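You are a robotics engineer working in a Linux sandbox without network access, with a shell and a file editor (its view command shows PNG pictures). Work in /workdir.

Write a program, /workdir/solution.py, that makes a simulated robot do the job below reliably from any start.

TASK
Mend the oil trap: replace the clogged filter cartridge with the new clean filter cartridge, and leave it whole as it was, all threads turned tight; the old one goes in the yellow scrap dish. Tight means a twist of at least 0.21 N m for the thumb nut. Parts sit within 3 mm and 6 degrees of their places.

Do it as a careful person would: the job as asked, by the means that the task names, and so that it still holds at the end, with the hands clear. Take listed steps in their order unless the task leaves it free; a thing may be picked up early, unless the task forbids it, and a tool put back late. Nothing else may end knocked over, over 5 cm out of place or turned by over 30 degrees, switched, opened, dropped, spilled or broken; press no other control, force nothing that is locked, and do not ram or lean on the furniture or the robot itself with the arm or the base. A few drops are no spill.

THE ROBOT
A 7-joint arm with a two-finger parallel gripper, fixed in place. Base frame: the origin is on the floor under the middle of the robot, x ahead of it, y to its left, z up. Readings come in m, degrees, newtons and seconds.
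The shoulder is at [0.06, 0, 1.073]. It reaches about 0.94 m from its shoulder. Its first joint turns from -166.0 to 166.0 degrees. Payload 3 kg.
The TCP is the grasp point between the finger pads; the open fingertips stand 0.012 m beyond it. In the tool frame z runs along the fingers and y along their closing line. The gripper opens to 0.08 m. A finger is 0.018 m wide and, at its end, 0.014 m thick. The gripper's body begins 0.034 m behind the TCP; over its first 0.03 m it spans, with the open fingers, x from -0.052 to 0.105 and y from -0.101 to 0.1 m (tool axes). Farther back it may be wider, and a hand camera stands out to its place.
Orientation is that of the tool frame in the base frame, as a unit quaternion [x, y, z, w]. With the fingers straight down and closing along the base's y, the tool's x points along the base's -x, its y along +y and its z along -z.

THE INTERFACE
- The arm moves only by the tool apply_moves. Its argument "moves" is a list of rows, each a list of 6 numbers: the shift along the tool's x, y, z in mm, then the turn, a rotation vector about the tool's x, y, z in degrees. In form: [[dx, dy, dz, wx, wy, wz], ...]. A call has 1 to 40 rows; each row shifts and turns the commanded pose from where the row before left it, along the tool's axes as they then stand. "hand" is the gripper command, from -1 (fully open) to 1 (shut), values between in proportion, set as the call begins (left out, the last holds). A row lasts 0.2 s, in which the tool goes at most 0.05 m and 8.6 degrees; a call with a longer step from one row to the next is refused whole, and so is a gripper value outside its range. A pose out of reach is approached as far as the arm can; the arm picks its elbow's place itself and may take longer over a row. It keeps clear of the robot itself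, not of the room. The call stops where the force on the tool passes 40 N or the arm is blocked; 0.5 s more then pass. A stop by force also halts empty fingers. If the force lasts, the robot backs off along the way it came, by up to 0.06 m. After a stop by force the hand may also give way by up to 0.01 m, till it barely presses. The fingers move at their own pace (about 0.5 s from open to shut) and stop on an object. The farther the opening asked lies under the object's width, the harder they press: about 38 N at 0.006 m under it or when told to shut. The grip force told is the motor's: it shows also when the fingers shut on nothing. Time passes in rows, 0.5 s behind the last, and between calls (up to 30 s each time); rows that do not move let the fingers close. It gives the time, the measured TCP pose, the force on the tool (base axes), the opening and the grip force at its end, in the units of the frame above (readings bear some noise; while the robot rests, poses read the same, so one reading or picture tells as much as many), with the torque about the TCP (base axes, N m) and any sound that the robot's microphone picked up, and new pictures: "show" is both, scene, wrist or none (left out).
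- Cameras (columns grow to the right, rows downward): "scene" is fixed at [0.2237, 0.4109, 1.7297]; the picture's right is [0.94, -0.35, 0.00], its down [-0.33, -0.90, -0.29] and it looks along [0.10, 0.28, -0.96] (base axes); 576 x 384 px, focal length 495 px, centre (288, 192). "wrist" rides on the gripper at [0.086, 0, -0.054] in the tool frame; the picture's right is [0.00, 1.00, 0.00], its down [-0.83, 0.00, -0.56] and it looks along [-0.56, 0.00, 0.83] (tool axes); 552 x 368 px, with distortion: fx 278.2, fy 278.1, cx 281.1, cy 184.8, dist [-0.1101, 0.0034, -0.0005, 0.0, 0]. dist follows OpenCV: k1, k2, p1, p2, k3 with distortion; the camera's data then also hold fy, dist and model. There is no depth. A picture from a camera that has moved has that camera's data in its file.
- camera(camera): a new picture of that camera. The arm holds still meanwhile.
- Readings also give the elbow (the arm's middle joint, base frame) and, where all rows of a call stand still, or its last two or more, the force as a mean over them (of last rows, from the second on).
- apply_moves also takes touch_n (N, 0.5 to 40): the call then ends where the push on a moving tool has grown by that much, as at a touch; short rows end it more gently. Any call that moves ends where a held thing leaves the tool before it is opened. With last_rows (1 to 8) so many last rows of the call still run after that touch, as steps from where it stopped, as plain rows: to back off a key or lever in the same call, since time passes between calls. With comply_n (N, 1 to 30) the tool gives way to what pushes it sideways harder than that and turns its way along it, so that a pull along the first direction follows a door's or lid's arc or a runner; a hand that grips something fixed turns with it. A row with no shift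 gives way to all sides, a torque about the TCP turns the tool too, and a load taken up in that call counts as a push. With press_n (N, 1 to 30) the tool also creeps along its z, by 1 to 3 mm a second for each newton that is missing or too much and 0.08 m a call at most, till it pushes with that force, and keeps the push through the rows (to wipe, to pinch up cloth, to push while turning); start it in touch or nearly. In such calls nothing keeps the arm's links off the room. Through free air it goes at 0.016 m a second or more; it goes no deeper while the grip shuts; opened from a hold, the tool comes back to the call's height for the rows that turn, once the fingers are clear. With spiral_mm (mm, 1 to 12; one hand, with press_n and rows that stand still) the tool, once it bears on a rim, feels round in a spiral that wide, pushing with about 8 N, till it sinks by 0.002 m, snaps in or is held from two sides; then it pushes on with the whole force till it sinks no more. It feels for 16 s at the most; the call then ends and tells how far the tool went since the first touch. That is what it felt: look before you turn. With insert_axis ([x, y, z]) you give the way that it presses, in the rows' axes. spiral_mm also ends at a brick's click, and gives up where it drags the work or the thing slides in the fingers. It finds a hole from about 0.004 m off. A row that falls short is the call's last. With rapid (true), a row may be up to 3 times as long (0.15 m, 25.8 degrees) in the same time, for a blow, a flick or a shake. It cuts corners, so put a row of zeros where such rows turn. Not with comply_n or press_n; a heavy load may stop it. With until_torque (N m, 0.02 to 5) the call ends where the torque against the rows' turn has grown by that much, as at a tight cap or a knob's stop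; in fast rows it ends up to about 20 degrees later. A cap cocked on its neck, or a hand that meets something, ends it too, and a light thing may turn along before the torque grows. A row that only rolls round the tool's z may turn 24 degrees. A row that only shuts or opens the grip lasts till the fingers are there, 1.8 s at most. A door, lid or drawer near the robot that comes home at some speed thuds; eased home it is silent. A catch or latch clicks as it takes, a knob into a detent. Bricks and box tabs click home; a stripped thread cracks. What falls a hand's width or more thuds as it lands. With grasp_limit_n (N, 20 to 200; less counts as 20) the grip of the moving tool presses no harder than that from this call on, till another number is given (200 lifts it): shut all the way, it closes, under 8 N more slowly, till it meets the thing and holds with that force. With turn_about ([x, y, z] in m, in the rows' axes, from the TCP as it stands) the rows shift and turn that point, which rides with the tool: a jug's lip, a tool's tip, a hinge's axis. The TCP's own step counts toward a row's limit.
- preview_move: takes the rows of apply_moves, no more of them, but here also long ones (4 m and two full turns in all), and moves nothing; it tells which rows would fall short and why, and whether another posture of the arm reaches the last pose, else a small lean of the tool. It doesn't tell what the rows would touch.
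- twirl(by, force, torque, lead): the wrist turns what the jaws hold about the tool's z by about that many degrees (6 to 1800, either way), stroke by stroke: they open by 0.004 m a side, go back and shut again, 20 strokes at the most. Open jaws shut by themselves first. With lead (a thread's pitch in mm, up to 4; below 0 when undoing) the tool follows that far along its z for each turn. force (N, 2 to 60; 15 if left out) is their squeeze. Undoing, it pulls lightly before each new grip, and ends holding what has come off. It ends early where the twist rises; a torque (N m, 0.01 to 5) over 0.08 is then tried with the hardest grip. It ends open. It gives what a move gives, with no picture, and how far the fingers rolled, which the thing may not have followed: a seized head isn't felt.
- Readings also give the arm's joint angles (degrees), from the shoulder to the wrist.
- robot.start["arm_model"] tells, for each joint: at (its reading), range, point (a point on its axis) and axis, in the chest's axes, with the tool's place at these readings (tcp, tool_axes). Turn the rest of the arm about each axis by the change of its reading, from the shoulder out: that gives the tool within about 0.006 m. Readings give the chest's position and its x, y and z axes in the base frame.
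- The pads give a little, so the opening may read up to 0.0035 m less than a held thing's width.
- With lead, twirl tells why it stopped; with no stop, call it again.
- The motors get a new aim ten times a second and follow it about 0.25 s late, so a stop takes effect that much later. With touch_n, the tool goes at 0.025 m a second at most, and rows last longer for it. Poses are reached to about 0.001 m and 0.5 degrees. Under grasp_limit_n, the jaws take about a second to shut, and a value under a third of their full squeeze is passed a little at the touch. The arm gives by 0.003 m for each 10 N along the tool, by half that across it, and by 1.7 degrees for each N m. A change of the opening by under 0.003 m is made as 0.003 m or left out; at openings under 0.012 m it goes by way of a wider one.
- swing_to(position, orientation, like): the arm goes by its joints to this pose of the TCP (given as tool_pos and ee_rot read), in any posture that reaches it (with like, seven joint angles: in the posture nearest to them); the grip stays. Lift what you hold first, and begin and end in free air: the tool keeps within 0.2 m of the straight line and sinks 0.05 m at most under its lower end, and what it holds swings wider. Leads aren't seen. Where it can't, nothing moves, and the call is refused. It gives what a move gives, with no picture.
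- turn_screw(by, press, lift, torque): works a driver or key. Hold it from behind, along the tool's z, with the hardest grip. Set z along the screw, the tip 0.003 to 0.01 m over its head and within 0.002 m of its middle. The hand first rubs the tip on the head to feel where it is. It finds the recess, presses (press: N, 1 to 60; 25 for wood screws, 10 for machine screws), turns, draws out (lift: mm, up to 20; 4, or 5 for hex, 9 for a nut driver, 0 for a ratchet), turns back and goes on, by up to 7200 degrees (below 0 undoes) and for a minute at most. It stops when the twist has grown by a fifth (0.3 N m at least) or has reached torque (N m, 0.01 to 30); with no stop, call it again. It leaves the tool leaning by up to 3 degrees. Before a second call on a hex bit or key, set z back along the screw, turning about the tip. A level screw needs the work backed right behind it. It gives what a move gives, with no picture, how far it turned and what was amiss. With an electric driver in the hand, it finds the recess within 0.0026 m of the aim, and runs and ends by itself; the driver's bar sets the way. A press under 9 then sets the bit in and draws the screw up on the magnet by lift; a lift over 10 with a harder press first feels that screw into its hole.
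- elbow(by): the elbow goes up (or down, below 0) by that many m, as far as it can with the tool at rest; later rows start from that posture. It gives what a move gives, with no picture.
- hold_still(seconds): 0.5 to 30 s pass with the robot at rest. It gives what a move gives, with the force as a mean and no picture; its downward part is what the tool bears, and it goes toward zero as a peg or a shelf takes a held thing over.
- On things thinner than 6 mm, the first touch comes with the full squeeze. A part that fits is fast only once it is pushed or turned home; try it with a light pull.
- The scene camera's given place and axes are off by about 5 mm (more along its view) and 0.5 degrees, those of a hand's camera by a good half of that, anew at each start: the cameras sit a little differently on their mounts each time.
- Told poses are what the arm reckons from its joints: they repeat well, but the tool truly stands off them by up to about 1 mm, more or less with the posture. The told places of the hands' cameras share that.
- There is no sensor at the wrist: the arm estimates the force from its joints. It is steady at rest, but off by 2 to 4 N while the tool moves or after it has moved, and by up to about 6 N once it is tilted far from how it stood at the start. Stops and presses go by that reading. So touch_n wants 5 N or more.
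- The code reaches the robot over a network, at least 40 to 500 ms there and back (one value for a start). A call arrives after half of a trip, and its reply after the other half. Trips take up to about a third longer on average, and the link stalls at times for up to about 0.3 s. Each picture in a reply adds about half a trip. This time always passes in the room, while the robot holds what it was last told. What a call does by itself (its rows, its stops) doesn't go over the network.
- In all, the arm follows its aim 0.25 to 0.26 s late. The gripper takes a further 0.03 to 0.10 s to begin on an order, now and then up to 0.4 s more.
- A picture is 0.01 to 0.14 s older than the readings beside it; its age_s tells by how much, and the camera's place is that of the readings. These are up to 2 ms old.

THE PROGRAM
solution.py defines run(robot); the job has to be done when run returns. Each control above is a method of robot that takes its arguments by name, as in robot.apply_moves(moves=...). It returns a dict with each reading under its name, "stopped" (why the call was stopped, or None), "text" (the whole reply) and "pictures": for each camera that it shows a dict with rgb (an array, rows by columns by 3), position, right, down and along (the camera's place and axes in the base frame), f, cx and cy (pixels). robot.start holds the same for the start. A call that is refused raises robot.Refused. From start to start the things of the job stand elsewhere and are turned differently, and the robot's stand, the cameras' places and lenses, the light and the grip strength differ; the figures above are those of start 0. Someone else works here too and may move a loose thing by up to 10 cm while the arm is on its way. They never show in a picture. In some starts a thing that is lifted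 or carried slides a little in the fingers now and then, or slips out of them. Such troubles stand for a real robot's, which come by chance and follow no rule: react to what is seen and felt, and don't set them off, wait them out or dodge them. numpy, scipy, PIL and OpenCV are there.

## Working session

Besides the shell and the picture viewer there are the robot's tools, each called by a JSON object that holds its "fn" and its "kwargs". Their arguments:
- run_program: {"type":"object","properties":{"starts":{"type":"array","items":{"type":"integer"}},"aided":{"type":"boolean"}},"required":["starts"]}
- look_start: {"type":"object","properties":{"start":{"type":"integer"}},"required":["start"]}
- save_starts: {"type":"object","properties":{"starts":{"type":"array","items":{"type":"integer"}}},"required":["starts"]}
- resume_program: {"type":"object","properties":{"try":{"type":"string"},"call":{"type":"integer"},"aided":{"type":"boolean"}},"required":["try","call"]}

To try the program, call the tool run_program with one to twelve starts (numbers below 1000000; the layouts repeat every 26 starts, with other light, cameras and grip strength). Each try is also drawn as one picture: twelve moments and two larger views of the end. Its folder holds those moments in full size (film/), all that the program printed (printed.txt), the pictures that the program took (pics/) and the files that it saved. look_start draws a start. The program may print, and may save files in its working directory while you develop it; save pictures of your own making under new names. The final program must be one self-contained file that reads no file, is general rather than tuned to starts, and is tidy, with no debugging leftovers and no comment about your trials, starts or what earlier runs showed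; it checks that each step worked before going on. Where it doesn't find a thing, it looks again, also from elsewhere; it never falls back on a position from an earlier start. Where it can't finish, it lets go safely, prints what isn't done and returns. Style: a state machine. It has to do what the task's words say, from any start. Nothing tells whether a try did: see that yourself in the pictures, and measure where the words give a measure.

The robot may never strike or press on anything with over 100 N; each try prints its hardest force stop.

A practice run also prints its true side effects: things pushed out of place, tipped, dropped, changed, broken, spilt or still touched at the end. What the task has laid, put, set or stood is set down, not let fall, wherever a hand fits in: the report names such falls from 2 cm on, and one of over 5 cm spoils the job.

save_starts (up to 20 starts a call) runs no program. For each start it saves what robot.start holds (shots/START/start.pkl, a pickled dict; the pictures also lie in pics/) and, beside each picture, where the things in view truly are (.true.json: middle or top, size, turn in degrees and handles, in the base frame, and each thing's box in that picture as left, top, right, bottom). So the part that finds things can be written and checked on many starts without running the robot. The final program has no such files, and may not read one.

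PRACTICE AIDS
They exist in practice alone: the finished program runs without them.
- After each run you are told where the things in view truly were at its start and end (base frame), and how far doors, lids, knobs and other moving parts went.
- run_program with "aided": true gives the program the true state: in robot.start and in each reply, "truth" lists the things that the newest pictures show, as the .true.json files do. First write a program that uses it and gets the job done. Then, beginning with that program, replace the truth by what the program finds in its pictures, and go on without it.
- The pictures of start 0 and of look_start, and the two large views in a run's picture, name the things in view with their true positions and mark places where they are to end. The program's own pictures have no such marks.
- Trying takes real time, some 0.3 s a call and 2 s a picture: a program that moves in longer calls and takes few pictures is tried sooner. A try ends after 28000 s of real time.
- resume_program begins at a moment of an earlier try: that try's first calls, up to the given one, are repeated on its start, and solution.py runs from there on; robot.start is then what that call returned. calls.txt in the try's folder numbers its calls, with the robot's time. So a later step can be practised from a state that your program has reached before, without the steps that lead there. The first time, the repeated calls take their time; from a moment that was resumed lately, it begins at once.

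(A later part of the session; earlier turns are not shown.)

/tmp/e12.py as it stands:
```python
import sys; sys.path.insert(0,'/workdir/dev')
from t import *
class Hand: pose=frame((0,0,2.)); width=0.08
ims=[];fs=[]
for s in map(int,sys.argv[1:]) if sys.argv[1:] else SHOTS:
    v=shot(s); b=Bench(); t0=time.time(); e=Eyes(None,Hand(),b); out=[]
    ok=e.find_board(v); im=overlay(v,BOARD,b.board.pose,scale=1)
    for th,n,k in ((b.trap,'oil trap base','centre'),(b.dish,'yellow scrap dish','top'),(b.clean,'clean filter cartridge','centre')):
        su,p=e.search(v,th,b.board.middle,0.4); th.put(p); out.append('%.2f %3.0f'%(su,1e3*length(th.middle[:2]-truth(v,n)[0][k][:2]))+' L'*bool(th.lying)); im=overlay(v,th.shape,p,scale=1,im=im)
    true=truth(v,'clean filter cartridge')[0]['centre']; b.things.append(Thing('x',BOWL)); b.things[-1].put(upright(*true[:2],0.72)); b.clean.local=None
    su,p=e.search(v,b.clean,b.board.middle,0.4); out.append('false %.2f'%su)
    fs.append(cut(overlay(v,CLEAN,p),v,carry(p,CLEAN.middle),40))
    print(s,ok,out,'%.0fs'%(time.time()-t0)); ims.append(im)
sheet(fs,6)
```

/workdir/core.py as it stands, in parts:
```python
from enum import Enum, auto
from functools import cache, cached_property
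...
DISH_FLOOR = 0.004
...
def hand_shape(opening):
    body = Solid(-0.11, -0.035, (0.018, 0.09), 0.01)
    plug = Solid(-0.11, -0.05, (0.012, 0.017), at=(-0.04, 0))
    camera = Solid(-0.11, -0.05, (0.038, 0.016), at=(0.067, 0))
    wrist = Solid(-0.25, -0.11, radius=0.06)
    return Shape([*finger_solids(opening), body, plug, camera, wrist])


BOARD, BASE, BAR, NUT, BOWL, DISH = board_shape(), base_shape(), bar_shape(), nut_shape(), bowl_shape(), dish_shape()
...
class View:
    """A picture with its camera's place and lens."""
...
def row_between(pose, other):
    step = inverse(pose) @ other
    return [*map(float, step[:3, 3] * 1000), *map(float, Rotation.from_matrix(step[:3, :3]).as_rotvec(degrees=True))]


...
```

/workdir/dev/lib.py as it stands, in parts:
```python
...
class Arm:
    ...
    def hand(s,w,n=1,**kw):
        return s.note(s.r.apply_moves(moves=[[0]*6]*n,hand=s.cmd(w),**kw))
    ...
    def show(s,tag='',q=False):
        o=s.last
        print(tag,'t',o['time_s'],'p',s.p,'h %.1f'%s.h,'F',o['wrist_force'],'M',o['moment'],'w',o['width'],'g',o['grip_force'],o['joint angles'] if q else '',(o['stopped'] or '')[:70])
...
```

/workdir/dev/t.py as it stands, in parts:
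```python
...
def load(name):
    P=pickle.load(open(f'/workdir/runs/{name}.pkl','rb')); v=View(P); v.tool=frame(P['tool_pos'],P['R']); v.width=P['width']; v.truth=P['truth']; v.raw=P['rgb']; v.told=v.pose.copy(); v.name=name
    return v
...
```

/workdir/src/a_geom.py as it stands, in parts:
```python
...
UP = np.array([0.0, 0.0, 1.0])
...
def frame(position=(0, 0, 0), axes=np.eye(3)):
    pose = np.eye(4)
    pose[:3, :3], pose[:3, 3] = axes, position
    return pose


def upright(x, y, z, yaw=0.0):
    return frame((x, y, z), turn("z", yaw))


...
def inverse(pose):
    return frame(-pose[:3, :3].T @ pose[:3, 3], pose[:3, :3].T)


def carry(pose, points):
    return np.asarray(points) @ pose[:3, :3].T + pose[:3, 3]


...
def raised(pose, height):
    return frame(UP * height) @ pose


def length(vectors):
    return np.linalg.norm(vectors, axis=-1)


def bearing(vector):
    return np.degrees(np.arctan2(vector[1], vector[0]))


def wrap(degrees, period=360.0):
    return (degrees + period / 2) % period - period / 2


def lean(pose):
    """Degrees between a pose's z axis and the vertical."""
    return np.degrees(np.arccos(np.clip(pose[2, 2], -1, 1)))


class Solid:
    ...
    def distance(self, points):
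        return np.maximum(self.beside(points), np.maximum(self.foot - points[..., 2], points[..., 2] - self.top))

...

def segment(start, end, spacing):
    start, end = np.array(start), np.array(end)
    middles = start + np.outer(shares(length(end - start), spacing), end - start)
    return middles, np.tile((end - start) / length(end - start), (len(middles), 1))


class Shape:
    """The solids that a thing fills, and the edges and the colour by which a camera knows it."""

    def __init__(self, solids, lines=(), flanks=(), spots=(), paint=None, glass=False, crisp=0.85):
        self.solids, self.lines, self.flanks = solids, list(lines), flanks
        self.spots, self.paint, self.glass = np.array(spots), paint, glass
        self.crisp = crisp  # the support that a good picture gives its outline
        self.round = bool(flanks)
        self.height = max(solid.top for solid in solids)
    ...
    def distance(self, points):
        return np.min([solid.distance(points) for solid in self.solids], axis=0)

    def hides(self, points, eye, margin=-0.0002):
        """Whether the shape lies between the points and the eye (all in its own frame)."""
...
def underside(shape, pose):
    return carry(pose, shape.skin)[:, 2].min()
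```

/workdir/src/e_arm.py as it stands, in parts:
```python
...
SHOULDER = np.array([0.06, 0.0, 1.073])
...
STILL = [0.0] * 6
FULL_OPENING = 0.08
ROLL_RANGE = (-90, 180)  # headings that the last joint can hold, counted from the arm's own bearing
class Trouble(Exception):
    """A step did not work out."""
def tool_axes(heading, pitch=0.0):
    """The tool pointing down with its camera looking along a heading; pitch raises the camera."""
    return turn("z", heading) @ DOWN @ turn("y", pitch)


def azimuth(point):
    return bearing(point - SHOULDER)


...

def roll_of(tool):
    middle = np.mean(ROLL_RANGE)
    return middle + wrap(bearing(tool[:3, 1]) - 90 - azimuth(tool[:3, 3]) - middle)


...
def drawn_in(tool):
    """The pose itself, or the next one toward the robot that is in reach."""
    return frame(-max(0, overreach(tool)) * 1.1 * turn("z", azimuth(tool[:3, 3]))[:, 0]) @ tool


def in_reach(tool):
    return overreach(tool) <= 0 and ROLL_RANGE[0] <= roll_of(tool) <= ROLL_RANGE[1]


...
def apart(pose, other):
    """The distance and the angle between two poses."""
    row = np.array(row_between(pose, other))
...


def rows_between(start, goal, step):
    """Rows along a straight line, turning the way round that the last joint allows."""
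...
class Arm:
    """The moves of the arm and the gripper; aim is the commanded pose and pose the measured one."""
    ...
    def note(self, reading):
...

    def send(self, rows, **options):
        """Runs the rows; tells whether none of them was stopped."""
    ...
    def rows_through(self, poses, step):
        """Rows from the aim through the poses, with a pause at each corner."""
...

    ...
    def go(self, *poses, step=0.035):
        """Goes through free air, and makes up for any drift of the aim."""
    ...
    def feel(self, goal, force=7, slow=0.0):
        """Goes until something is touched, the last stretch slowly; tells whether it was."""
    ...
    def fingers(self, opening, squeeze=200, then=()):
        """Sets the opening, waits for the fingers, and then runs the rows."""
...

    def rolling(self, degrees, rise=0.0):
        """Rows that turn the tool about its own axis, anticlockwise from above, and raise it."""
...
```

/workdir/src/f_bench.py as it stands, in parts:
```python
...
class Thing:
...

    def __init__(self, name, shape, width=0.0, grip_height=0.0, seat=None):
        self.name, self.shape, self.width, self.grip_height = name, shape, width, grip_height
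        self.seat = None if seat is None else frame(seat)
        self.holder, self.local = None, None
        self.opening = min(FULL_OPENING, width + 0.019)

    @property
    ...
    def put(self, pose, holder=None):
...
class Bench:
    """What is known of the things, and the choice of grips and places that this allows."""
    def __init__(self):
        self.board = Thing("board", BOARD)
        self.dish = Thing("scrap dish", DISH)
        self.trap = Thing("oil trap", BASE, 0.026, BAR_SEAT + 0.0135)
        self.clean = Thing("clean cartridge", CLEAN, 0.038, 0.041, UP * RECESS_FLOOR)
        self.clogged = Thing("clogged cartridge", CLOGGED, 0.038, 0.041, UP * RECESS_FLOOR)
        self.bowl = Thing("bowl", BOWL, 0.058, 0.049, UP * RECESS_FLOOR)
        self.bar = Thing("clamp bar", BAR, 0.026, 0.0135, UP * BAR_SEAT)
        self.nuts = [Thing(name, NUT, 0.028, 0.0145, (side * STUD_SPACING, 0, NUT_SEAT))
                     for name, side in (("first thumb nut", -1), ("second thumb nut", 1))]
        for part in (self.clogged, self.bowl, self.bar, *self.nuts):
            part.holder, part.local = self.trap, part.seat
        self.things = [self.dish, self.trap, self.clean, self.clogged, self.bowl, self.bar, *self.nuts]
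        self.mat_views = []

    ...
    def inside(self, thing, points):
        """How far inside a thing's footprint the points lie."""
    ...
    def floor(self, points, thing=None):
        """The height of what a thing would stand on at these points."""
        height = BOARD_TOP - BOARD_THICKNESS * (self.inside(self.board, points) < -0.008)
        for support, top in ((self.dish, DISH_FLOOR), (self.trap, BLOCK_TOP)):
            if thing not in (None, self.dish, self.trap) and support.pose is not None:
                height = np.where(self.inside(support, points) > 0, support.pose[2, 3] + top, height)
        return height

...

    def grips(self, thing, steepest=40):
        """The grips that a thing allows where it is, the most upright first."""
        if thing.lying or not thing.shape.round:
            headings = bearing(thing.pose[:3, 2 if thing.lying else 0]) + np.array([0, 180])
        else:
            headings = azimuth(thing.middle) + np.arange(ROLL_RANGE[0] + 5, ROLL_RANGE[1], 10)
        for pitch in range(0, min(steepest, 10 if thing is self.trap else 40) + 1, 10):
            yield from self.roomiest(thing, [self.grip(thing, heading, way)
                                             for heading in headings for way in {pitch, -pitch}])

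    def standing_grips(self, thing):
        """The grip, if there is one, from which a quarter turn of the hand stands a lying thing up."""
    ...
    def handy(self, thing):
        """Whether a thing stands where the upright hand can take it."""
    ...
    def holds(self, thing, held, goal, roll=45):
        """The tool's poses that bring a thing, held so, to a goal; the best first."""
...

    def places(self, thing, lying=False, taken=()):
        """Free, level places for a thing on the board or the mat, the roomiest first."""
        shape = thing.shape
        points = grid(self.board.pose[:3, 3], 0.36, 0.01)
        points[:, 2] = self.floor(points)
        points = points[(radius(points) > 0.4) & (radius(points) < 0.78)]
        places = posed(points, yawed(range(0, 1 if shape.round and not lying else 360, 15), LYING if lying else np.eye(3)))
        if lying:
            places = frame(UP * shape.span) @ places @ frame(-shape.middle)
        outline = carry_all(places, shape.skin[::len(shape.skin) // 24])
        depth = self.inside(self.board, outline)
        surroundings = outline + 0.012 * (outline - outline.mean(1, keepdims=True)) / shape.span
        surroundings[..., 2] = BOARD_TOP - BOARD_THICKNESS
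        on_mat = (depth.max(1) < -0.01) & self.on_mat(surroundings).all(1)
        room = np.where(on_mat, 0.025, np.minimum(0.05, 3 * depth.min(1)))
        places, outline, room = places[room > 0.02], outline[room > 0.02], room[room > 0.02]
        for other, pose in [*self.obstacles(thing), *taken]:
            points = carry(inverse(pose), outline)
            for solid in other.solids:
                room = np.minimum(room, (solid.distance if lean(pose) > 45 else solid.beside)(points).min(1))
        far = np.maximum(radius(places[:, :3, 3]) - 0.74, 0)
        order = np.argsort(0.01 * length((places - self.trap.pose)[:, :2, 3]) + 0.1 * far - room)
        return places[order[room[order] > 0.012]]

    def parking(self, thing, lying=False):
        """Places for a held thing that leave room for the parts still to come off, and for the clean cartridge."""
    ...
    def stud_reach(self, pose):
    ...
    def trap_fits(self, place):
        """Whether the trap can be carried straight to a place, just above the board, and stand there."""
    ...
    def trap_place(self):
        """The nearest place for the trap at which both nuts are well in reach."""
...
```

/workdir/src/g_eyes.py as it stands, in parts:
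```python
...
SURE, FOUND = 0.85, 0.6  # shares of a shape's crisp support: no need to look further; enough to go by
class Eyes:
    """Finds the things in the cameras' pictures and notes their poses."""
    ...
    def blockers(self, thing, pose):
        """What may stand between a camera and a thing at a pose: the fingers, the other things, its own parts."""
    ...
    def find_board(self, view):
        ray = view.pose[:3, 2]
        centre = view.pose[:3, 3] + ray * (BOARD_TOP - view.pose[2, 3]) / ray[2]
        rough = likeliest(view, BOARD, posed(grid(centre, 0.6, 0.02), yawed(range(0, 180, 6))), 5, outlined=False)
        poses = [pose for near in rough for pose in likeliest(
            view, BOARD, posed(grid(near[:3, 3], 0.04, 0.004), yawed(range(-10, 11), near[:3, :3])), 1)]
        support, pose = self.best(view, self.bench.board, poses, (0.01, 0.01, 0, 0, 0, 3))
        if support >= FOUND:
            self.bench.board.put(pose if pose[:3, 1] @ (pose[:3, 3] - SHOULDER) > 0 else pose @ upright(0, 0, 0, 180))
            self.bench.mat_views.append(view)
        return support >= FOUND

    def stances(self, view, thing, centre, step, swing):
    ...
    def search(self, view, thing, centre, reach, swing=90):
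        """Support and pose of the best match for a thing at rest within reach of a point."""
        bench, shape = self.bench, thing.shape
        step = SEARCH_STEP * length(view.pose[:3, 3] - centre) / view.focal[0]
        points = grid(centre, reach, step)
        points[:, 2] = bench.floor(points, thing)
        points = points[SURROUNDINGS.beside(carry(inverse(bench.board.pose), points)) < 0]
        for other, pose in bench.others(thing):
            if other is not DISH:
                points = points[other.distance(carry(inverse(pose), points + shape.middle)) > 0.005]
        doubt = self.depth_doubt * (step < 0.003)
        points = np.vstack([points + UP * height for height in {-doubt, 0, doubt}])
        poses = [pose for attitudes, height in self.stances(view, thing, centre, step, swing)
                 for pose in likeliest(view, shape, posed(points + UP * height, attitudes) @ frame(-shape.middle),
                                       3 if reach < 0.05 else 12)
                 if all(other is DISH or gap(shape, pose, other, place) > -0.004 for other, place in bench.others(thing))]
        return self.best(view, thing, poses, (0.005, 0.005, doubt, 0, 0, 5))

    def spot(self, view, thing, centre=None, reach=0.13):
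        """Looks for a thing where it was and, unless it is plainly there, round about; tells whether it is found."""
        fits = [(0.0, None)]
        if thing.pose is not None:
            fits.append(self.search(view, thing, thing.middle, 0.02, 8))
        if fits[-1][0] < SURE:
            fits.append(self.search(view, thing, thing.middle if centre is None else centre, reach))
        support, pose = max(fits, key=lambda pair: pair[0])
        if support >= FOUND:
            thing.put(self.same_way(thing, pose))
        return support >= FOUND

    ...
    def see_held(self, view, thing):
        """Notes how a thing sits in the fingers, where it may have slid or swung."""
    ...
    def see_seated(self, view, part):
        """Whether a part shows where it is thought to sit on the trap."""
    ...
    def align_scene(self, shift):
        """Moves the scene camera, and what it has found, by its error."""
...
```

```bash
cd /workdir && python3 - <<'EOF'
import re
def sub(f,a,b,n=1):
    s=open(f).read(); assert s.count(a)>=1,(f,a); open(f,'w').write(s.replace(a,b) if n==0 else s.replace(a,b,n))
s=open('src/a_geom.py').read()
i=s.index('def segment('); j=s.index('class Shape:'); open('src/a_geom.py','w').write(s[:i]+s[j:])
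sub('src/f_bench.py','''        self.holder, self.local = None, None
''','''        self.holder, self.local = None, None
        self.fallen = False
''')
sub('src/f_bench.py','''        for support, top in ((self.dish, DISH_FLOOR), (self.trap, BLOCK_TOP)):
            if thing not in (None, self.dish, self.trap) and support.pose is not None:
                height = np.where(self.inside(support, points) > 0, support.pose[2, 3] + top, height)
''','''        if thing not in (None, self.dish, self.trap):
            for support, top in [(self.dish, DISH_FLOOR)] + [(self.trap, BLOCK_TOP)] * thing.fallen:
                if support.pose is not None:
                    height = np.where(self.inside(support, points) > 0, support.pose[2, 3] + top, height)
''')
sub('src/f_bench.py','''    def grips(self, thing, steepest=40):''','''    def grip_like(self, thing, tool):
        """The grip nearest to this pose of the tool."""
        heading = heading_of(tool)
        if thing.lying or not thing.shape.round:
            heading += wrap(bearing(thing.pose[:3, 2 if thing.lying else 0]) - heading, 180)
        return self.grip(thing, heading, np.degrees(np.arcsin(tool[2, 0])))

    def grips(self, thing, steepest=40):''')
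sub('src/f_bench.py','''    def places(self, thing, lying=False, taken=()):''','''    def hold_like(self, thing, goal, tool):
        """The hold nearest to this pose of the tool that brings a held thing to a goal."""
        if thing.shape.round and lean(goal) < 45:
            goal = goal @ upright(0, 0, 0, heading_of(tool) - heading_of(goal @ inverse(thing.local)))
        return goal @ inverse(thing.local)

    def places(self, thing, lying=False, taken=()):''')
sub('src/e_arm.py','''def roll_of(tool):
    middle = np.mean(ROLL_RANGE)
    return middle + wrap(bearing(tool[:3, 1]) - 90 - azimuth(tool[:3, 3]) - middle)
''','''def heading_of(tool):
    return bearing(tool[:3, 1]) - 90


def roll_of(tool):
    middle = np.mean(ROLL_RANGE)
    return middle + wrap(heading_of(tool) - azimuth(tool[:3, 3]) - middle)
''')
sub('src/g_eyes.py','''            if other is not DISH:
                points = points[other.distance(carry(inverse(pose), points + shape.middle)) > 0.005]
''','''            if other is not DISH:
                middles, eye = carry(inverse(pose), points + shape.middle), carry(inverse(pose), view.pose[:3, 3])
                points = points[(other.distance(middles) > 0.005) & ~(other.hides(middles, eye) & (reach > 0.05))]
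''')
sub('src/g_eyes.py','''    def spot(self, view, thing, centre=None, reach=0.13):
        """Looks for a thing where it was and, unless it is plainly there, round about; tells whether it is found."""''','''    def spot(self, view, thing, centre=None, reach=0.13, least=FOUND):
        """Looks for a thing where it was and, unless it is plainly there, round about; gives the support, or 0."""''')
sub('src/g_eyes.py','''        if support >= FOUND:
            thing.put(self.same_way(thing, pose))
        return support >= FOUND

    def same_way''','''        if support < least:
            return 0.0
        thing.put(self.same_way(thing, pose))
        return support

    def same_way''')
EOF
cat > src/h_hand.py <<'EOF'


# -------------------------------------------------------------- the handling

CLEAR_HEIGHT = BOARD_TOP + 0.14  # what travels above this passes over everything on the board
LOOKOUT_HEIGHT = BOARD_TOP + 0.27
GUARD_FORCE, TOUCH_FORCE = 11, 7
WIDTH_TOLERANCE = 0.005
HOME_TOLERANCE = 0.0025


def close_by(pose, other, distance=0.008, angle=8):
    return all(np.less(apart(pose, other), (distance, angle)))


class Handling:
    """Picks things up, sets them down and seats them; it looks before each of these and checks after it."""

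    def __init__(self, robot):
        self.arm, self.bench = Arm(robot), Bench()
        self.eyes = Eyes(robot, self.arm, self.bench)

    @property
    def held(self):
        return next((thing for thing in self.bench.things if thing.holder is self.arm), None)

    def grasps(self, thing):
        return abs(self.arm.width - thing.width) < WIDTH_TOLERANCE

    def hover(self, tool, height=CLEAR_HEIGHT):
        """The pose, raised where needed so that the hand and what it holds are above a height."""
        lowest = underside(hand_shape(FULL_OPENING), tool)
        if self.held:
            lowest = min(lowest, underside(self.held.shape, tool @ self.held.local))
        return raised(tool, max(0.0, height - lowest))

    def travel(self, goal):
        """Goes straight up until all is clear, and then to a pose that is just as clear."""
        clear = self.hover(self.arm.aim)
        self.arm.go(*[clear] * (not close_by(clear, self.arm.aim)), goal)
        if self.held and not self.grasps(self.held):
            raise Trouble(f"the {self.held.name} has slipped out of the fingers")

    def descend(self, goal):
        """Moves over a pose, and comes straight down to it with care."""
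        self.arm.go(raised(goal, self.arm.aim[2, 3] - goal[2, 3]))
        if self.arm.feel(goal, GUARD_FORCE):
            raise Trouble("something is in the way of the hand")

    def lookout(self, point, roll):
        """A high pose of the tool from which the hand's camera sees all round a point."""
        axes = tool_axes(azimuth(point) + roll)
        return drawn_in(self.hover(frame(point + 0.09 * axes[:, 0], axes), LOOKOUT_HEIGHT))

    def seek(self, thing):
        """Looks for a thing from above, first where it was and then all over the board and round it."""
        tiles = carry(self.bench.board.pose, [(x, y, 0) for x in (0, 0.25, -0.25) for y in (-0.11, 0.08)])
        views = [(point, 0) for point in tiles]
        if thing.pose is not None:
            views = [(thing.middle, roll) for roll in (0, 110, -80)] + views
        best = FOUND
        for point, roll in views:
            self.travel(self.lookout(point, roll))
            best = self.eyes.spot(self.eyes.view(), thing, point, 0.15, best) or best
            if best >= SURE:
                break
        if best == FOUND:
            raise Trouble(f"the {thing.name} is not to be found")

    def reach_round(self, thing, grips):
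        """Brings the open fingers round a thing, with the first of the grips; follows it if it has been moved."""
        sighted = thing.holder or thing
        self.arm.fingers(thing.opening)
        for _ in range(4):
            grip = next(iter(grips()), None)
            if grip is None:
                raise Trouble(f"the hand cannot get at the {thing.name}")
            self.travel(drawn_in(self.hover(grip)))
            if not self.eyes.spot(self.eyes.view(), sighted):
                self.seek(sighted)
            elif close_by(self.bench.grip_like(thing, grip), grip):
                return self.descend(self.bench.grip_like(thing, grip))
        raise Trouble(f"the {thing.name} does not stay where it is seen")

    def clasp(self, thing):
        """Shuts the fingers on a thing, which that brings between their middles."""
        self.arm.fingers(0, thing.squeeze)
        if not self.grasps(thing):
            self.arm.fingers(thing.opening)
            raise Trouble(f"the fingers have missed the {thing.name}")
        thing.put(thing.pose, self.arm)
        thing.local[1, 3] -= carry(thing.local, thing.shape.middle)[1]
        thing.fallen = False

    def pick(self, thing, grips=None):
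        """Takes a thing up, unless it is in the hand already; a part is drawn off the trap with care."""
        if self.held is thing:
            return
        mounted = thing.holder is self.bench.trap
        self.reach_round(thing, grips or (lambda: self.bench.grips(thing)))
        self.clasp(thing)
        if mounted and self.arm.feel(raised(self.arm.aim, 0.03), GUARD_FORCE + 2):
            raise Trouble(f"the {thing.name} does not come off")

    def line_up(self, thing, goals, target=None):
        """Carries a held thing over the first of the goals that it can be brought to, and sees it and the target
        in one picture. Gives the goal and the tool's pose for it."""
        for _ in range(4):
            ways = ((goal, tool) for goal in goals()
                    for tool in self.bench.holds(thing, thing.local, goal, roll_of(self.arm.pose))[:1])
            goal, tool = next(ways, (None, None))
            if goal is None:
                raise Trouble(f"the {thing.name} cannot be brought to its place as it is held")
            self.travel(drawn_in(self.hover(tool)))
            goal = self.aim_anew(thing, goal, target)
            if goal is None:
                self.seek(target)
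            elif close_by(self.bench.hold_like(thing, goal, tool), tool):
                return goal, self.bench.hold_like(thing, goal, tool)
        raise Trouble(f"the {thing.name} cannot be lined up with its place")

    def aim_anew(self, thing, goal, target):
        """Sees how a thing is held, and gives the goal as the target now stands; None if that does not show."""
        view = self.eyes.view()
        self.eyes.see_held(view, thing)
        if target is None:
            return goal
        local = inverse(target.pose) @ goal
        return target.pose @ local if self.eyes.spot(view, target) else None

    def lower(self, thing, goal, tool):
        """Lowers a held thing until it touches; gives how far above the goal that is."""
        self.arm.go(raised(tool, self.arm.aim[2, 3] - tool[2, 3]))
        if not self.arm.feel(raised(tool, -0.008), TOUCH_FORCE, slow=0.016):
            raise Trouble(f"nothing bears the {thing.name}")
        return (thing.pose - goal)[2, 3]

    def let_go(self, thing, pose, holder=None):
        """Opens the fingers, rises, and sees that the thing has stayed behind."""
        in_hand = thing.local
        self.arm.fingers(thing.opening)
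        thing.put(pose, holder)
        self.travel(self.hover(self.arm.aim))
        view = self.eyes.view()
        if holder is None and self.eyes.spot(view, thing) \
                or holder and self.eyes.spot(view, holder) and self.eyes.see_seated(view, thing):
            return
        self.arm.fingers(0, thing.squeeze)
        if self.grasps(thing):
            thing.holder, thing.local = self.arm, in_hand
            raise Trouble(f"the {thing.name} has stuck to a finger")
        self.arm.fingers(thing.opening)
        self.seek(holder or thing)

    def set_down(self, thing, goals, target=None):
        goal, tool = self.line_up(thing, goals, target)
        if self.lower(thing, goal, tool) > 2 * HOME_TOLERANCE:
            raise Trouble(f"something is in the way of the {thing.name}")
        self.let_go(thing, goal)

    def park(self, thing, lying=False):
        self.set_down(thing, lambda: self.bench.parking(thing, lying))

    def fetch(self, thing, goals):
        """Takes a thing with a grip that can bring it to one of the goals, if need be by way of a free place."""
        def serves(held):
            return any(self.bench.holds(thing, held, goal) for goal in goals())

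        def grips():
            return (grip for grip in self.bench.grips(thing) if serves(inverse(grip) @ thing.pose))

        if self.held is not thing and next(grips(), None) is None:
            self.pick(thing)
        if self.held is thing and not serves(thing.local):
            self.park(thing)
        self.pick(thing, grips)

    def seat(self, part, entry, rest=0.0, push=0):
        """Puts a part on the trap. Above its seat, it first meets the trap at entry and comes to lie at rest."""
        trap = self.bench.trap

        def goals():
            return [raised(trap.pose @ part.seat, rest)]

        self.fetch(part, goals)
        goal, tool = self.line_up(part, goals, trap)
        self.descend(raised(tool, entry - rest + 0.008))
        goal = self.aim_anew(part, goal, trap)
        if goal is None or not close_by(self.bench.hold_like(part, goal, tool), tool):
            raise Trouble(f"the {part.name} is no longer over its seat")
        tool = self.bench.hold_like(part, goal, tool)
        above = self.lower(part, goal, tool)
        if above > HOME_TOLERANCE:
            self.arm.send([STILL] * 3, press_n=max(push, 8), spiral_mm=3, insert_axis=list(map(float, -tool[2, :3])))
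            above = self.lower(part, goal, raised(self.arm.aim, -(part.pose - goal)[2, 3]))
        if above > HOME_TOLERANCE:
            raise Trouble(f"the {part.name} does not go home")
        if push:
            self.arm.feel(raised(self.arm.aim, -0.012), push - TOUCH_FORCE, slow=0.012)
        self.let_go(part, goal, trap)
EOF
cat > src/i_nuts.py <<'EOF'


# ------------------------------------------------------------------ the nuts

STROKE_ROLLS = (-75, 165)  # a stroke turns the hand from one of these rolls to the other
STROKE = STROKE_ROLLS[1] - STROKE_ROLLS[0]
THREAD_LENGTH = THREAD_START - NUT_SEAT
TIGHTENING_TORQUE = 0.35  # N m; well above the 0.21 asked for, and below where the fingers slip


def height_of(nut):
    """How far above its seat a nut is on its stud."""
    return (nut.local - nut.seat)[2, 3]


class Threads:
    """Turns the thumb nuts stroke by stroke, and follows their height with the hand's camera."""

    def __init__(self, handling):
        self.handling = handling
        self.arm, self.bench, self.eyes = handling.arm, handling.bench, handling.eyes
        self.seats_gauged = set()

    def reach_round(self, nut, roll):
        self.handling.reach_round(nut, lambda: [self.bench.grip(nut, azimuth(nut.middle) + roll, 0)])

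    def swing(self, nut, roll):
        """Opens the fingers and turns them round the nut."""
        self.arm.fingers(nut.width + 0.012, then=self.arm.rolling(roll - roll_of(self.arm.aim)))

    def gauge(self, nut, rolls):
        """Measures a nut from both ends of a stroke, and centres the fingers on it."""
        looks = []
        for roll in rolls:
            self.swing(nut, roll)
            looks.append((self.eyes.view(), self.eyes.blockers(nut, nut.pose)))
        pose = self.eyes.gauge(looks, nut)
        if pose is None:
            raise Trouble(f"the {nut.name} does not show on its stud")
        shift = (pose - nut.pose)[:3, 3]
        self.bench.trap.put(frame(shift * (1, 1, 0)) @ self.bench.trap.pose)
        nut.local = raised(nut.local, shift[2])
        if nut.name not in self.seats_gauged:
            self.seats_gauged.add(nut.name)
            nut.seat = nut.local
        self.arm.go(self.bench.grip_like(nut, self.arm.aim))

    def stroke(self, nut, degrees, press=0.0):
        """Grips the nut and turns it, anticlockwise from above, along its thread."""
        rise, push = degrees / 360 * THREAD_PITCH, [[0.0, 0.0, 1000 * press, 0.0, 0.0, 0.0]] * bool(press)
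        free = self.arm.fingers(0, then=push + self.arm.rolling(degrees, rise) + list(np.negative(push).tolist()))
        if not free or not self.handling.grasps(nut):
            self.arm.fingers(nut.opening)
            raise Trouble(f"the {nut.name} does not turn")
        nut.local = raised(nut.local, rise)

    def comes_off(self, nut):
        """Pulls lightly at the gripped nut."""
        start, height = self.arm.aim, self.arm.pose[2, 3]
        self.arm.send(rows_between(start, raised(start, 0.003), 0.002))
        if self.arm.pose[2, 3] - height > 0.0022:
            return True
        self.arm.send(rows_between(self.arm.aim, start, 0.002))
        return False

    def undo(self, nut):
        """Turns a nut off its stud and ends with it in the hand."""
        self.reach_round(nut, STROKE_ROLLS[1])
        for count in range(18):
            if count % 3:
                self.swing(nut, STROKE_ROLLS[0])
            else:
                self.gauge(nut, STROKE_ROLLS[::-1])
            self.stroke(nut, STROKE)
            in_hand = inverse(self.arm.pose) @ nut.pose
            if height_of(nut) > THREAD_LENGTH and self.comes_off(nut):
                nut.holder, nut.local = self.arm, in_hand
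                return
        self.arm.fingers(nut.opening)
        raise Trouble(f"the {nut.name} does not come off its thread")

    def run_down(self, nut, height):
        """Turns a nut down its stud to a height above its seat; it is pressed until the thread has taken."""
        self.reach_round(nut, STROKE_ROLLS[0])
        taken = False
        for count in range(24):
            if count % 3 and taken:
                self.swing(nut, STROKE_ROLLS[1])
            else:
                self.gauge(nut, STROKE_ROLLS)
                taken = height_of(nut) < THREAD_LENGTH - THREAD_PITCH / 2
            degrees = (height_of(nut) - height) / THREAD_PITCH * 360
            if degrees > 20:
                self.stroke(nut, -min(degrees, STROKE), 0.0 if taken else 0.0015)
            if degrees <= STROKE:
                return self.arm.fingers(nut.opening)
        self.arm.fingers(nut.opening)
        raise Trouble(f"the {nut.name} does not go down its thread")

    def tighten(self, nut):
        self.reach_round(nut, STROKE_ROLLS[0])
        self.gauge(nut, (STROKE_ROLLS[0], 120))
        self.arm.note(self.arm.robot.twirl(by=400, lead=1000 * THREAD_PITCH, torque=TIGHTENING_TORQUE, force=15))
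        self.arm.aim = self.arm.pose
        tight = "rose to the torque" in self.arm.reading["text"]
        self.arm.fingers(nut.opening)
        if not tight:
            raise Trouble(f"the {nut.name} has not come tight")
        nut.local = nut.seat
EOF
cat > src/j_job.py <<'EOF'


# ------------------------------------------------------------------- the job

STUD_REACH = 0.797  # the upright hand can turn a nut up to this far from the shoulder
ATTEMPTS = 4  # at each step


class State(Enum):
    SURVEY = "find the things"
    CALIBRATE = "measure the trap"
    READY_CARTRIDGE = "stand the clean cartridge within reach"
    BRING_TRAP_NEAR = "bring the trap within reach"
    UNDO_NUTS = "take off the thumb nuts"
    LIFT_BAR = "take off the clamp bar"
    LIFT_BOWL = "take off the bowl"
    SCRAP_CLOGGED = "put the clogged cartridge in the scrap dish"
    FIT_CLEAN = "fit the clean cartridge"
    FIT_BOWL = "fit the bowl"
    FIT_BAR = "fit the clamp bar"
    FIT_NUTS = "screw on the thumb nuts"
    TIGHTEN = "tighten the thumb nuts"
    PUT_TRAP_BACK = "put the trap back"
    INSPECT = "check the work"
    RECOVER = auto()
    GIVE_UP = auto()
    DONE = auto()


STEPS = [state for state in State if isinstance(state.value, str)]


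class Job:
    """The state machine. Each state has a method of its name, which gives the next state."""

    def __init__(self, robot):
        self.robot, self.handling = robot, Handling(robot)
        self.arm, self.bench, self.eyes = self.handling.arm, self.handling.bench, self.handling.eyes
        self.threads = Threads(self.handling)
        self.state = self.step = State.SURVEY
        self.failures = dict.fromkeys(STEPS, 0)
        self.trap_home = None

    def advance(self):
        if self.state in STEPS:
            self.step = self.state
        try:
            self.state = getattr(self, self.state.name.lower())()
        except (Trouble, self.robot.Refused) as trouble:
            print(f"Trying to {self.step.value}: {trouble}.")
            self.failures[self.step] += 1
            self.state = State.RECOVER if self.failures[self.step] < ATTEMPTS else State.GIVE_UP

    def survey(self):
        bench, eyes = self.bench, self.eyes
        self.arm.note(self.robot.hold_still(seconds=0.5))
        self.arm.aim = start = self.arm.pose
        for swing in (0, 25, -25):
            if swing:
                axes = tool_axes(azimuth(start[:3, 3]) + swing)
                self.arm.go(frame(SHOULDER - 0.4 * axes[:, 0], axes))
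            view = eyes.view("scene")
            if bench.board.pose is not None or eyes.find_board(view):
                for thing in (bench.trap, bench.dish, bench.clean):
                    if thing.pose is None:
                        eyes.spot(view, thing, bench.board.middle, 0.4)
            if all(thing.pose is not None for thing in bench.things):
                break
        if bench.board.pose is None:
            raise Trouble("the board is not to be found")
        if bench.trap.pose is None:
            self.handling.seek(bench.trap)
        return State.CALIBRATE

    def calibrate(self):
        trap, looks = self.bench.trap, []
        from_scene = trap.pose
        self.arm.fingers(FULL_OPENING)
        for roll in (-60, 60, 175):
            self.handling.travel(drawn_in(frame((*trap.middle[:2], BOARD_TOP + 0.172),
                                                tool_axes(azimuth(trap.middle) + roll))))
            view = self.eyes.view()
            if not self.eyes.spot(view, trap):
                self.handling.seek(trap)
                raise Trouble("the trap is not where it was")
            looks.append((view, self.eyes.blockers(trap, trap.pose), trap.pose))
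        if not self.eyes.calibrate(looks):
            raise Trouble("the views of the trap do not agree")
        shift = (trap.pose - from_scene)[:3, 3] * (1, 1, 0)
        if length(shift) < 0.025:
            self.eyes.align_scene(shift)
        for thing in (self.bench.dish, self.bench.clean):
            if thing.pose is None:
                self.handling.seek(thing)
        return State.READY_CARTRIDGE

    def ready_cartridge(self):
        bench, clean = self.bench, self.bench.clean
        for _ in range(4):
            if self.handling.held is None and bench.handy(clean):
                return State.BRING_TRAP_NEAR
            self.handling.pick(clean, lambda: clean.lying and bench.standing_grips(clean) or bench.grips(clean))
            self.handling.park(clean, lying=next(bench.parking(clean), None) is None)
        raise Trouble("the clean cartridge does not come to stand")

    def carry_trap(self, place):
        """Carries the whole trap by its bar, just above the board."""
        arm, trap = self.arm, self.bench.trap
        self.handling.pick(trap, lambda: (grip for grip in self.bench.grips(trap)
                                          if in_reach(place @ inverse(trap.pose) @ grip)))
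        tool = place @ inverse(trap.pose) @ arm.aim
        arm.send(arm.rows_through([raised(arm.aim, 0.013), raised(tool, 0.013)], 0.008))
        arm.send(rows_between(arm.aim, raised(arm.aim, -0.013), 0.002))
        self.handling.let_go(trap, upright(*trap.pose[:2, 3], BOARD_TOP, bearing(trap.pose[:3, 0])))

    def bring_trap_near(self):
        bench = self.bench
        if bench.stud_reach(bench.trap.pose) > STUD_REACH:
            if self.trap_home is None:
                self.trap_home = bench.trap.pose
            self.carry_trap(bench.trap_place())
        if bench.stud_reach(bench.trap.pose) > STUD_REACH:
            raise Trouble("a thumb nut is still out of reach")
        return State.UNDO_NUTS

    def undo_nuts(self):
        for nut in self.bench.nuts:
            if nut.holder is self.bench.trap:
                self.threads.undo(nut)
            if nut.holder is self.arm:
                self.handling.park(nut)
        return State.LIFT_BAR

    def take_off(self, part):
        if part.holder is not None:
            self.handling.pick(part)
            self.handling.park(part)

    def lift_bar(self):
        self.take_off(self.bench.bar)
        return State.LIFT_BOWL

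    def lift_bowl(self):
        self.take_off(self.bench.bowl)
        return State.SCRAP_CLOGGED

    def scrap_clogged(self):
        bench = self.bench
        self.handling.fetch(bench.clogged, bench.dish_places)
        self.handling.set_down(bench.clogged, bench.dish_places, bench.dish)
        if bench.inside(bench.dish, bench.clogged.middle) < 0.015:
            raise Trouble("the clogged cartridge is not in the dish")
        return State.FIT_CLEAN

    def fit_clean(self):
        self.handling.seat(self.bench.clean, entry=0.018, push=20)
        return State.FIT_BOWL

    def fit_bowl(self):
        self.handling.seat(self.bench.bowl, entry=BLOCK_TOP - RECESS_FLOOR)
        return State.FIT_BAR

    def fit_bar(self):
        self.handling.seat(self.bench.bar, entry=STUD_TOP - BAR_SEAT)
        return State.FIT_NUTS

    def fit_nuts(self):
        for nut in self.bench.nuts[::-1]:
            if nut.holder is not self.bench.trap:
                self.handling.seat(nut, entry=STUD_TOP - NUT_SEAT, rest=THREAD_LENGTH)
            if height_of(nut) > 0.0005:
                self.threads.run_down(nut, 0.00025)
        return State.TIGHTEN

    def tighten(self):
        for nut in (*self.bench.nuts, self.bench.nuts[0]):
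            self.threads.tighten(nut)
        return State.PUT_TRAP_BACK

    def put_trap_back(self):
        if self.trap_home is not None and self.bench.trap_fits(self.trap_home):
            self.carry_trap(self.trap_home)
        return State.INSPECT

    def inspect(self):
        self.handling.travel(self.handling.lookout(self.bench.trap.middle, 0))
        print("The oil trap is mended.")
        return State.DONE

    def recover(self):
        """Takes stock after a mishap, and goes back to the step that it came in."""
        handling = self.handling
        self.arm.aim = self.arm.pose
        lost = handling.held if handling.held and not handling.grasps(handling.held) else None
        if lost:
            lost.put(upright(*lost.middle[:2], BOARD_TOP))
            lost.fallen = True
        self.arm.feel(handling.hover(self.arm.aim), 2 * GUARD_FORCE)
        if lost:
            handling.seek(lost)
        return self.step

    def give_up(self):
        print("Not done:", "; ".join(step.value for step in STEPS[STEPS.index(self.step):]) + ".")
        return State.DONE


def run(robot):
    job = Job(robot)
    while job.state is not State.DONE:
        job.advance()
EOF
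python3 - <<'EOF'
def sub(f,a,b,n=1):
    s=open(f).read(); assert s.count(a)>=1,(f,a); open(f,'w').write(s.replace(a,b) if n==0 else s.replace(a,b,n))
f='/workdir/src/f_bench.py'
sub(f,'def __init__(self, name, shape, width=0.0, grip_height=0.0, seat=None):','def __init__(self, name, shape, width=0.0, grip_height=0.0, seat=None, squeeze=200):')
sub(f,'''        self.seat = None if seat is None else frame(seat)
''','''        self.seat, self.squeeze = None if seat is None else frame(seat), squeeze
''')
sub(f,'0.041, UP * RECESS_FLOOR)','0.041, UP * RECESS_FLOOR, 25)',0)
sub(f,'0.049, UP * RECESS_FLOOR)','0.049, UP * RECESS_FLOOR, 25)',0)
EOF
grep -n "def load\|def note" dev/*.py; python3 -c "
import sys; sys.path.insert(0,'dev'); import t"
```

```text
dev/lib.py:14:    def note(s,o):
dev/t.py:9:def load(name):Traceback (most recent call last):
  File "<string>", line 2, in <module>
    import sys; sys.path.insert(0,'dev'); import t
                                          ^^^^^^^^
  File "/workdir/dev/t.py", line 8, in <module>
    from core import *
  File "/workdir/core.py", line 1364, in <module>
    class State(Enum):
    ...<17 lines>...
        DONE = auto()
  File "/workdir/core.py", line 1380, in State
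    RECOVER = auto()
    ^^^^^^^
    v.value = self._generate_next_value(
              ~~~~~~~~~~~~~~~~~~~~~~~~~^
            key, 1, len(self._member_names), self._last_values[:],
            ^^^^^^^^^^^^^^^^^^^^^^^^^^^^^^^^^^^^^^^^^^^^^^^^^^^^^^
            )
            ^
    raise TypeError('unable to increment %r' % (last_value, )) from None
TypeError: unable to increment 'tighten the thumb nuts'
```

```bash
cd /workdir && python3 - <<'EOF'
def sub(f,a,b,n=1):
    s=open(f).read(); assert s.count(a)>=1,(f,a); open(f,'w').write(s.replace(a,b) if n==0 else s.replace(a,b,n))
f='src/j_job.py'
sub(f,'''    RECOVER = auto()
    GIVE_UP = auto()
    DONE = auto()
''','''    RECOVER = "recover"
    GIVE_UP = "give up"
    DONE = "done"
''')
sub(f,"STEPS = [state for state in State if isinstance(state.value, str)]","STEPS = list(State)[:list(State).index(State.RECOVER)]")
sub('src/a_geom.py','from enum import Enum, auto','from enum import Enum')
EOF
cat > dev/hooks.py <<'EOF'


# ---------------------------------------------------------------- DEV HOOKS
import pickle, time, os, traceback
np.set_printoptions(precision=1, suppress=True, linewidth=200)
TRUE = {'scrap dish': 'yellow scrap dish', 'oil trap': 'oil trap base', 'clean cartridge': 'clean filter cartridge',
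        'clogged cartridge': 'clogged filter cartridge', 'bowl': 'trap bowl', 'clamp bar': 'clamp bar',
        'first thumb nut': 'thumb nut', 'second thumb nut': 'thumb nut'}
class Dev: n = 0; t = 0; truth = []; job = None; last = {}; pic = None
def log(*a):
    with open('log.txt', 'a') as f: print(f'[{Dev.n} {Dev.t:.0f}]', *a, file=f)
def resid(thing, pose=None):
    pose = thing.pose if pose is None else pose
    ts = [t for t in Dev.truth if t['name'] == TRUE.get(thing.name)]
    if pose is None or not ts: return 'at %s' % (None if pose is None else pose[:3, 3] * 1e3)
    m = carry(pose, thing.shape.middle)
    if 'top' in ts[0]: m = pose[:3, 3] + UP * DISH_FLOOR
    t = min(ts, key=lambda t: length(m - t.get('centre', t.get('top'))))
    e = (m - t.get('centre', t.get('top'))) * 1e3
    s = f"err {e} tilt {lean(pose):.1f}/{t.get('tilt')}"
    if not thing.shape.round: s += f" dyaw {wrap(bearing(pose[:3, 0]) - t['yaw'], 180):.1f}"
    if thing.shape is NUT: s += f" yaw {t['yaw']}"
    if thing.holder is Dev.job.arm: s += f" tool-err {Dev.job.arm.pose[:3, :3].T @ e} local {thing.local[:3, 3] * 1e3}"
    return s
def snapshot(job):
    b = job.bench
    things = {t.name: dict({k: v for k, v in vars(t).items() if k in ('local', 'seat', 'fallen')},
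                           holder=None if t.holder is None else getattr(t.holder, 'name', 'arm')) for t in b.things + [b.board]}
    plain = lambda o: {k: v for k, v in vars(o).items() if v is None or isinstance(v, (np.ndarray, float, int, set, str))}
    return dict(things=things, corr=dict(job.eyes.corrections), eyes=plain(job.eyes), arm=plain(job.arm), job=plain(job),
                threads=plain(job.threads), state=job.state.name, step=job.step.name, truth=Dev.truth, n=Dev.n)
def restore(job, s, folder):
    b = job.bench; by = {t.name: t for t in b.things + [b.board]}; by['arm'] = job.arm; by[None] = None
    for name, d in s['things'].items(): vars(by[name]).update(dict(d, holder=by[d['holder']]))
    job.eyes.corrections = dict(s['corr'])
    for o, k in ((job.eyes, 'eyes'), (job.arm, 'arm'), (job, 'job'), (job.threads, 'threads')): vars(o).update(s[k])
    job.state, job.step = State[s['state']], State[s['step']]
    if os.path.exists(folder + '/mat.pkl'):
        for picture, pose in pickle.load(open(folder + '/mat.pkl', 'rb')):
            v = View(picture); v.pose = pose; v.picture = picture; b.mat_views.append(v)
class Proxy:
    def __init__(s, robot): s.robot, s.start, s.Refused = robot, robot.start, robot.Refused
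    def __getattr__(s, name):
        def call(**kw):
            Dev.n += 1
            try: o = getattr(s.robot, name)(**kw)
            except s.Refused as e: log('REFUSED', name, e); raise
            before = {(t['name'], i): t for i, t in enumerate(Dev.truth)}
            Dev.t = o.get('time_s', Dev.t); Dev.truth = o.get('truth', Dev.truth)
            if name == 'camera': Dev.pic = o['pictures'][kw['camera']]
            else:
                std = ('time_s', 'tool_pos', 'ee_rot', 'wrist_force', 'moment', 'width', 'grip_force', 'joint angles', 'elbow', 'chest position', 'chest axes', "joints allow a turn about the tool's z of", 'mean force', 'truth')
                rows = kw.pop('moves', [])
                log('  .', name[:5], len(rows), np.sum(rows, 0) if rows else '', {k: np.round(v, 2).tolist() for k, v in kw.items()}, '->', np.array(o.get('tool_pos', 0)) * 1e3, 'F', o.get('wrist_force'), 'w', o.get('width'),
                    [l[:150] for l in o['text'].split('\n') if l.split(':')[0] not in std])
            return o
        return call
def hook(cls, name, describe):
    inner = getattr(cls, name)
    def outer(self, *a, **k):
        t0 = time.process_time(); r = inner(self, *a, **k); d = describe(self, r, *a, **k)
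        if d is not None: log(name, d, '(%.1fs)' % (time.process_time() - t0))
        return r
    setattr(cls, name, outer)
def saved(eyes, view, camera='wrist'):
    view.picture = Dev.pic
    pickle.dump(dict(snapshot(Dev.job), camera=camera), open(f'v_{Dev.n:03d}.pkl', 'wb'))
def bested(eyes, r, view, thing, *a, **k): Dev.last.setdefault('best', []).append(round(float(r[0]), 2))
def supports(): return Dev.last.pop('best', [])
def install():
    hook(Eyes, 'view', saved); hook(Eyes, 'best', bested)
    hook(Eyes, 'spot', lambda s, r, view, thing, *a, **k: f'{thing.name} {r:.2f} {supports()} {resid(thing)}')
    hook(Eyes, 'see_held', lambda s, r, view, thing: f'{thing.name} {r} {supports()} {resid(thing)}')
    hook(Eyes, 'see_seated', lambda s, r, view, thing, *a: f'{thing.name} {r} {supports()} {resid(thing)}')
    hook(Eyes, 'calibrate', lambda s, r, looks: f'{r} {np.array(row_between(np.eye(4), s.corrections["wrist"])).round(2).tolist()} {resid(s.bench.trap)}')
    hook(Threads, 'gauge', lambda s, r, nut, *a: f'{nut.name} height {height_of(nut) * 1e3:.2f} {resid(nut)}')
    hook(Handling, 'clasp', lambda s, r, thing: f'{thing.name} w {s.arm.width} {resid(thing)}')
    hook(Handling, 'lower', lambda s, r, thing, *a: f'{thing.name} above {r * 1e3:.1f} {resid(thing)}')
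    hook(Handling, 'let_go', lambda s, r, thing, *a: f'{thing.name} {resid(thing)}')
    hook(Handling, 'seek', lambda s, r, thing, *a: f'{thing.name} {resid(thing)}')
def run(robot):
    install(); Dev.truth = robot.start.get('truth', []); t0 = time.time()
    job = Dev.job = Job(Proxy(robot)); mats = 0
    if RESUME and robot.start['time_s'] > 0:
        s = pickle.load(open(RESUME, 'rb')); restore(job, s, os.path.dirname(RESUME)); Dev.n = s['n']
    try:
        while job.state is not State.DONE and job.state.name != STOP:
            log('=====', job.state.name); pickle.dump(snapshot(job), open(f'st_{Dev.n:03d}_{job.state.name}.pkl', 'wb'))
            if len(job.bench.mat_views) != mats:
                mats = len(job.bench.mat_views); pickle.dump([(v.picture, v.pose) for v in job.bench.mat_views], open('mat.pkl', 'wb'))
            job.advance()
    except Exception:
        print(traceback.format_exc()[-900:]); log(traceback.format_exc())
    print(f'calls {Dev.n} sim {Dev.t:.0f}s real {time.time() - t0:.0f}s cpu {time.process_time():.0f}s')
_print = print
def print(*a, **k):
    if 'file' not in k: log('PRINT', *a)
    _print(*a, **k)
EOF
cat > dev/mk.py <<'EOF'
"usage: mk.py [resume=runs/..../st_x.pkl] [stop=STATE] [extra=file.py] | final"
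import sys,glob,os
src=''.join(open(f).read() for f in sorted(glob.glob('/workdir/src/*.py')))
open('/workdir/core.py','w').write(src)
o=dict(a.split('=') for a in sys.argv[1:] if '=' in a)
if 'final' not in sys.argv:
    r=o.get('resume'); r=r and os.path.abspath(glob.glob(r)[0])
    src+=open('/workdir/dev/hooks.py').read()+f"\nRESUME={r!r}\nSTOP={o.get('stop')!r}\n"
    if 'extra' in o: src+=open(o['extra']).read()
compile(src,'s','exec'); open('/workdir/solution.py','w').write(src); print(len(src.split('\n')),'lines')
EOF
python3 dev/mk.py && python3 -c "import solution" && python3 /tmp/e12.py 52 78 0 10
```

```text
1668 lines
52 True ['0.82  13', '1.01  12', '0.74  14 L', 'false 0.39'] 7s
78 True ['0.89   2', '1.06   3', '0.69   2 L', 'false 0.61'] 5s
0 True ['0.90   6', '1.05   6', '0.65   6 L', 'false 0.39'] 8s
10 True ['0.64   6', '1.06  12', '1.19  10', 'false 0.44'] 8s
```

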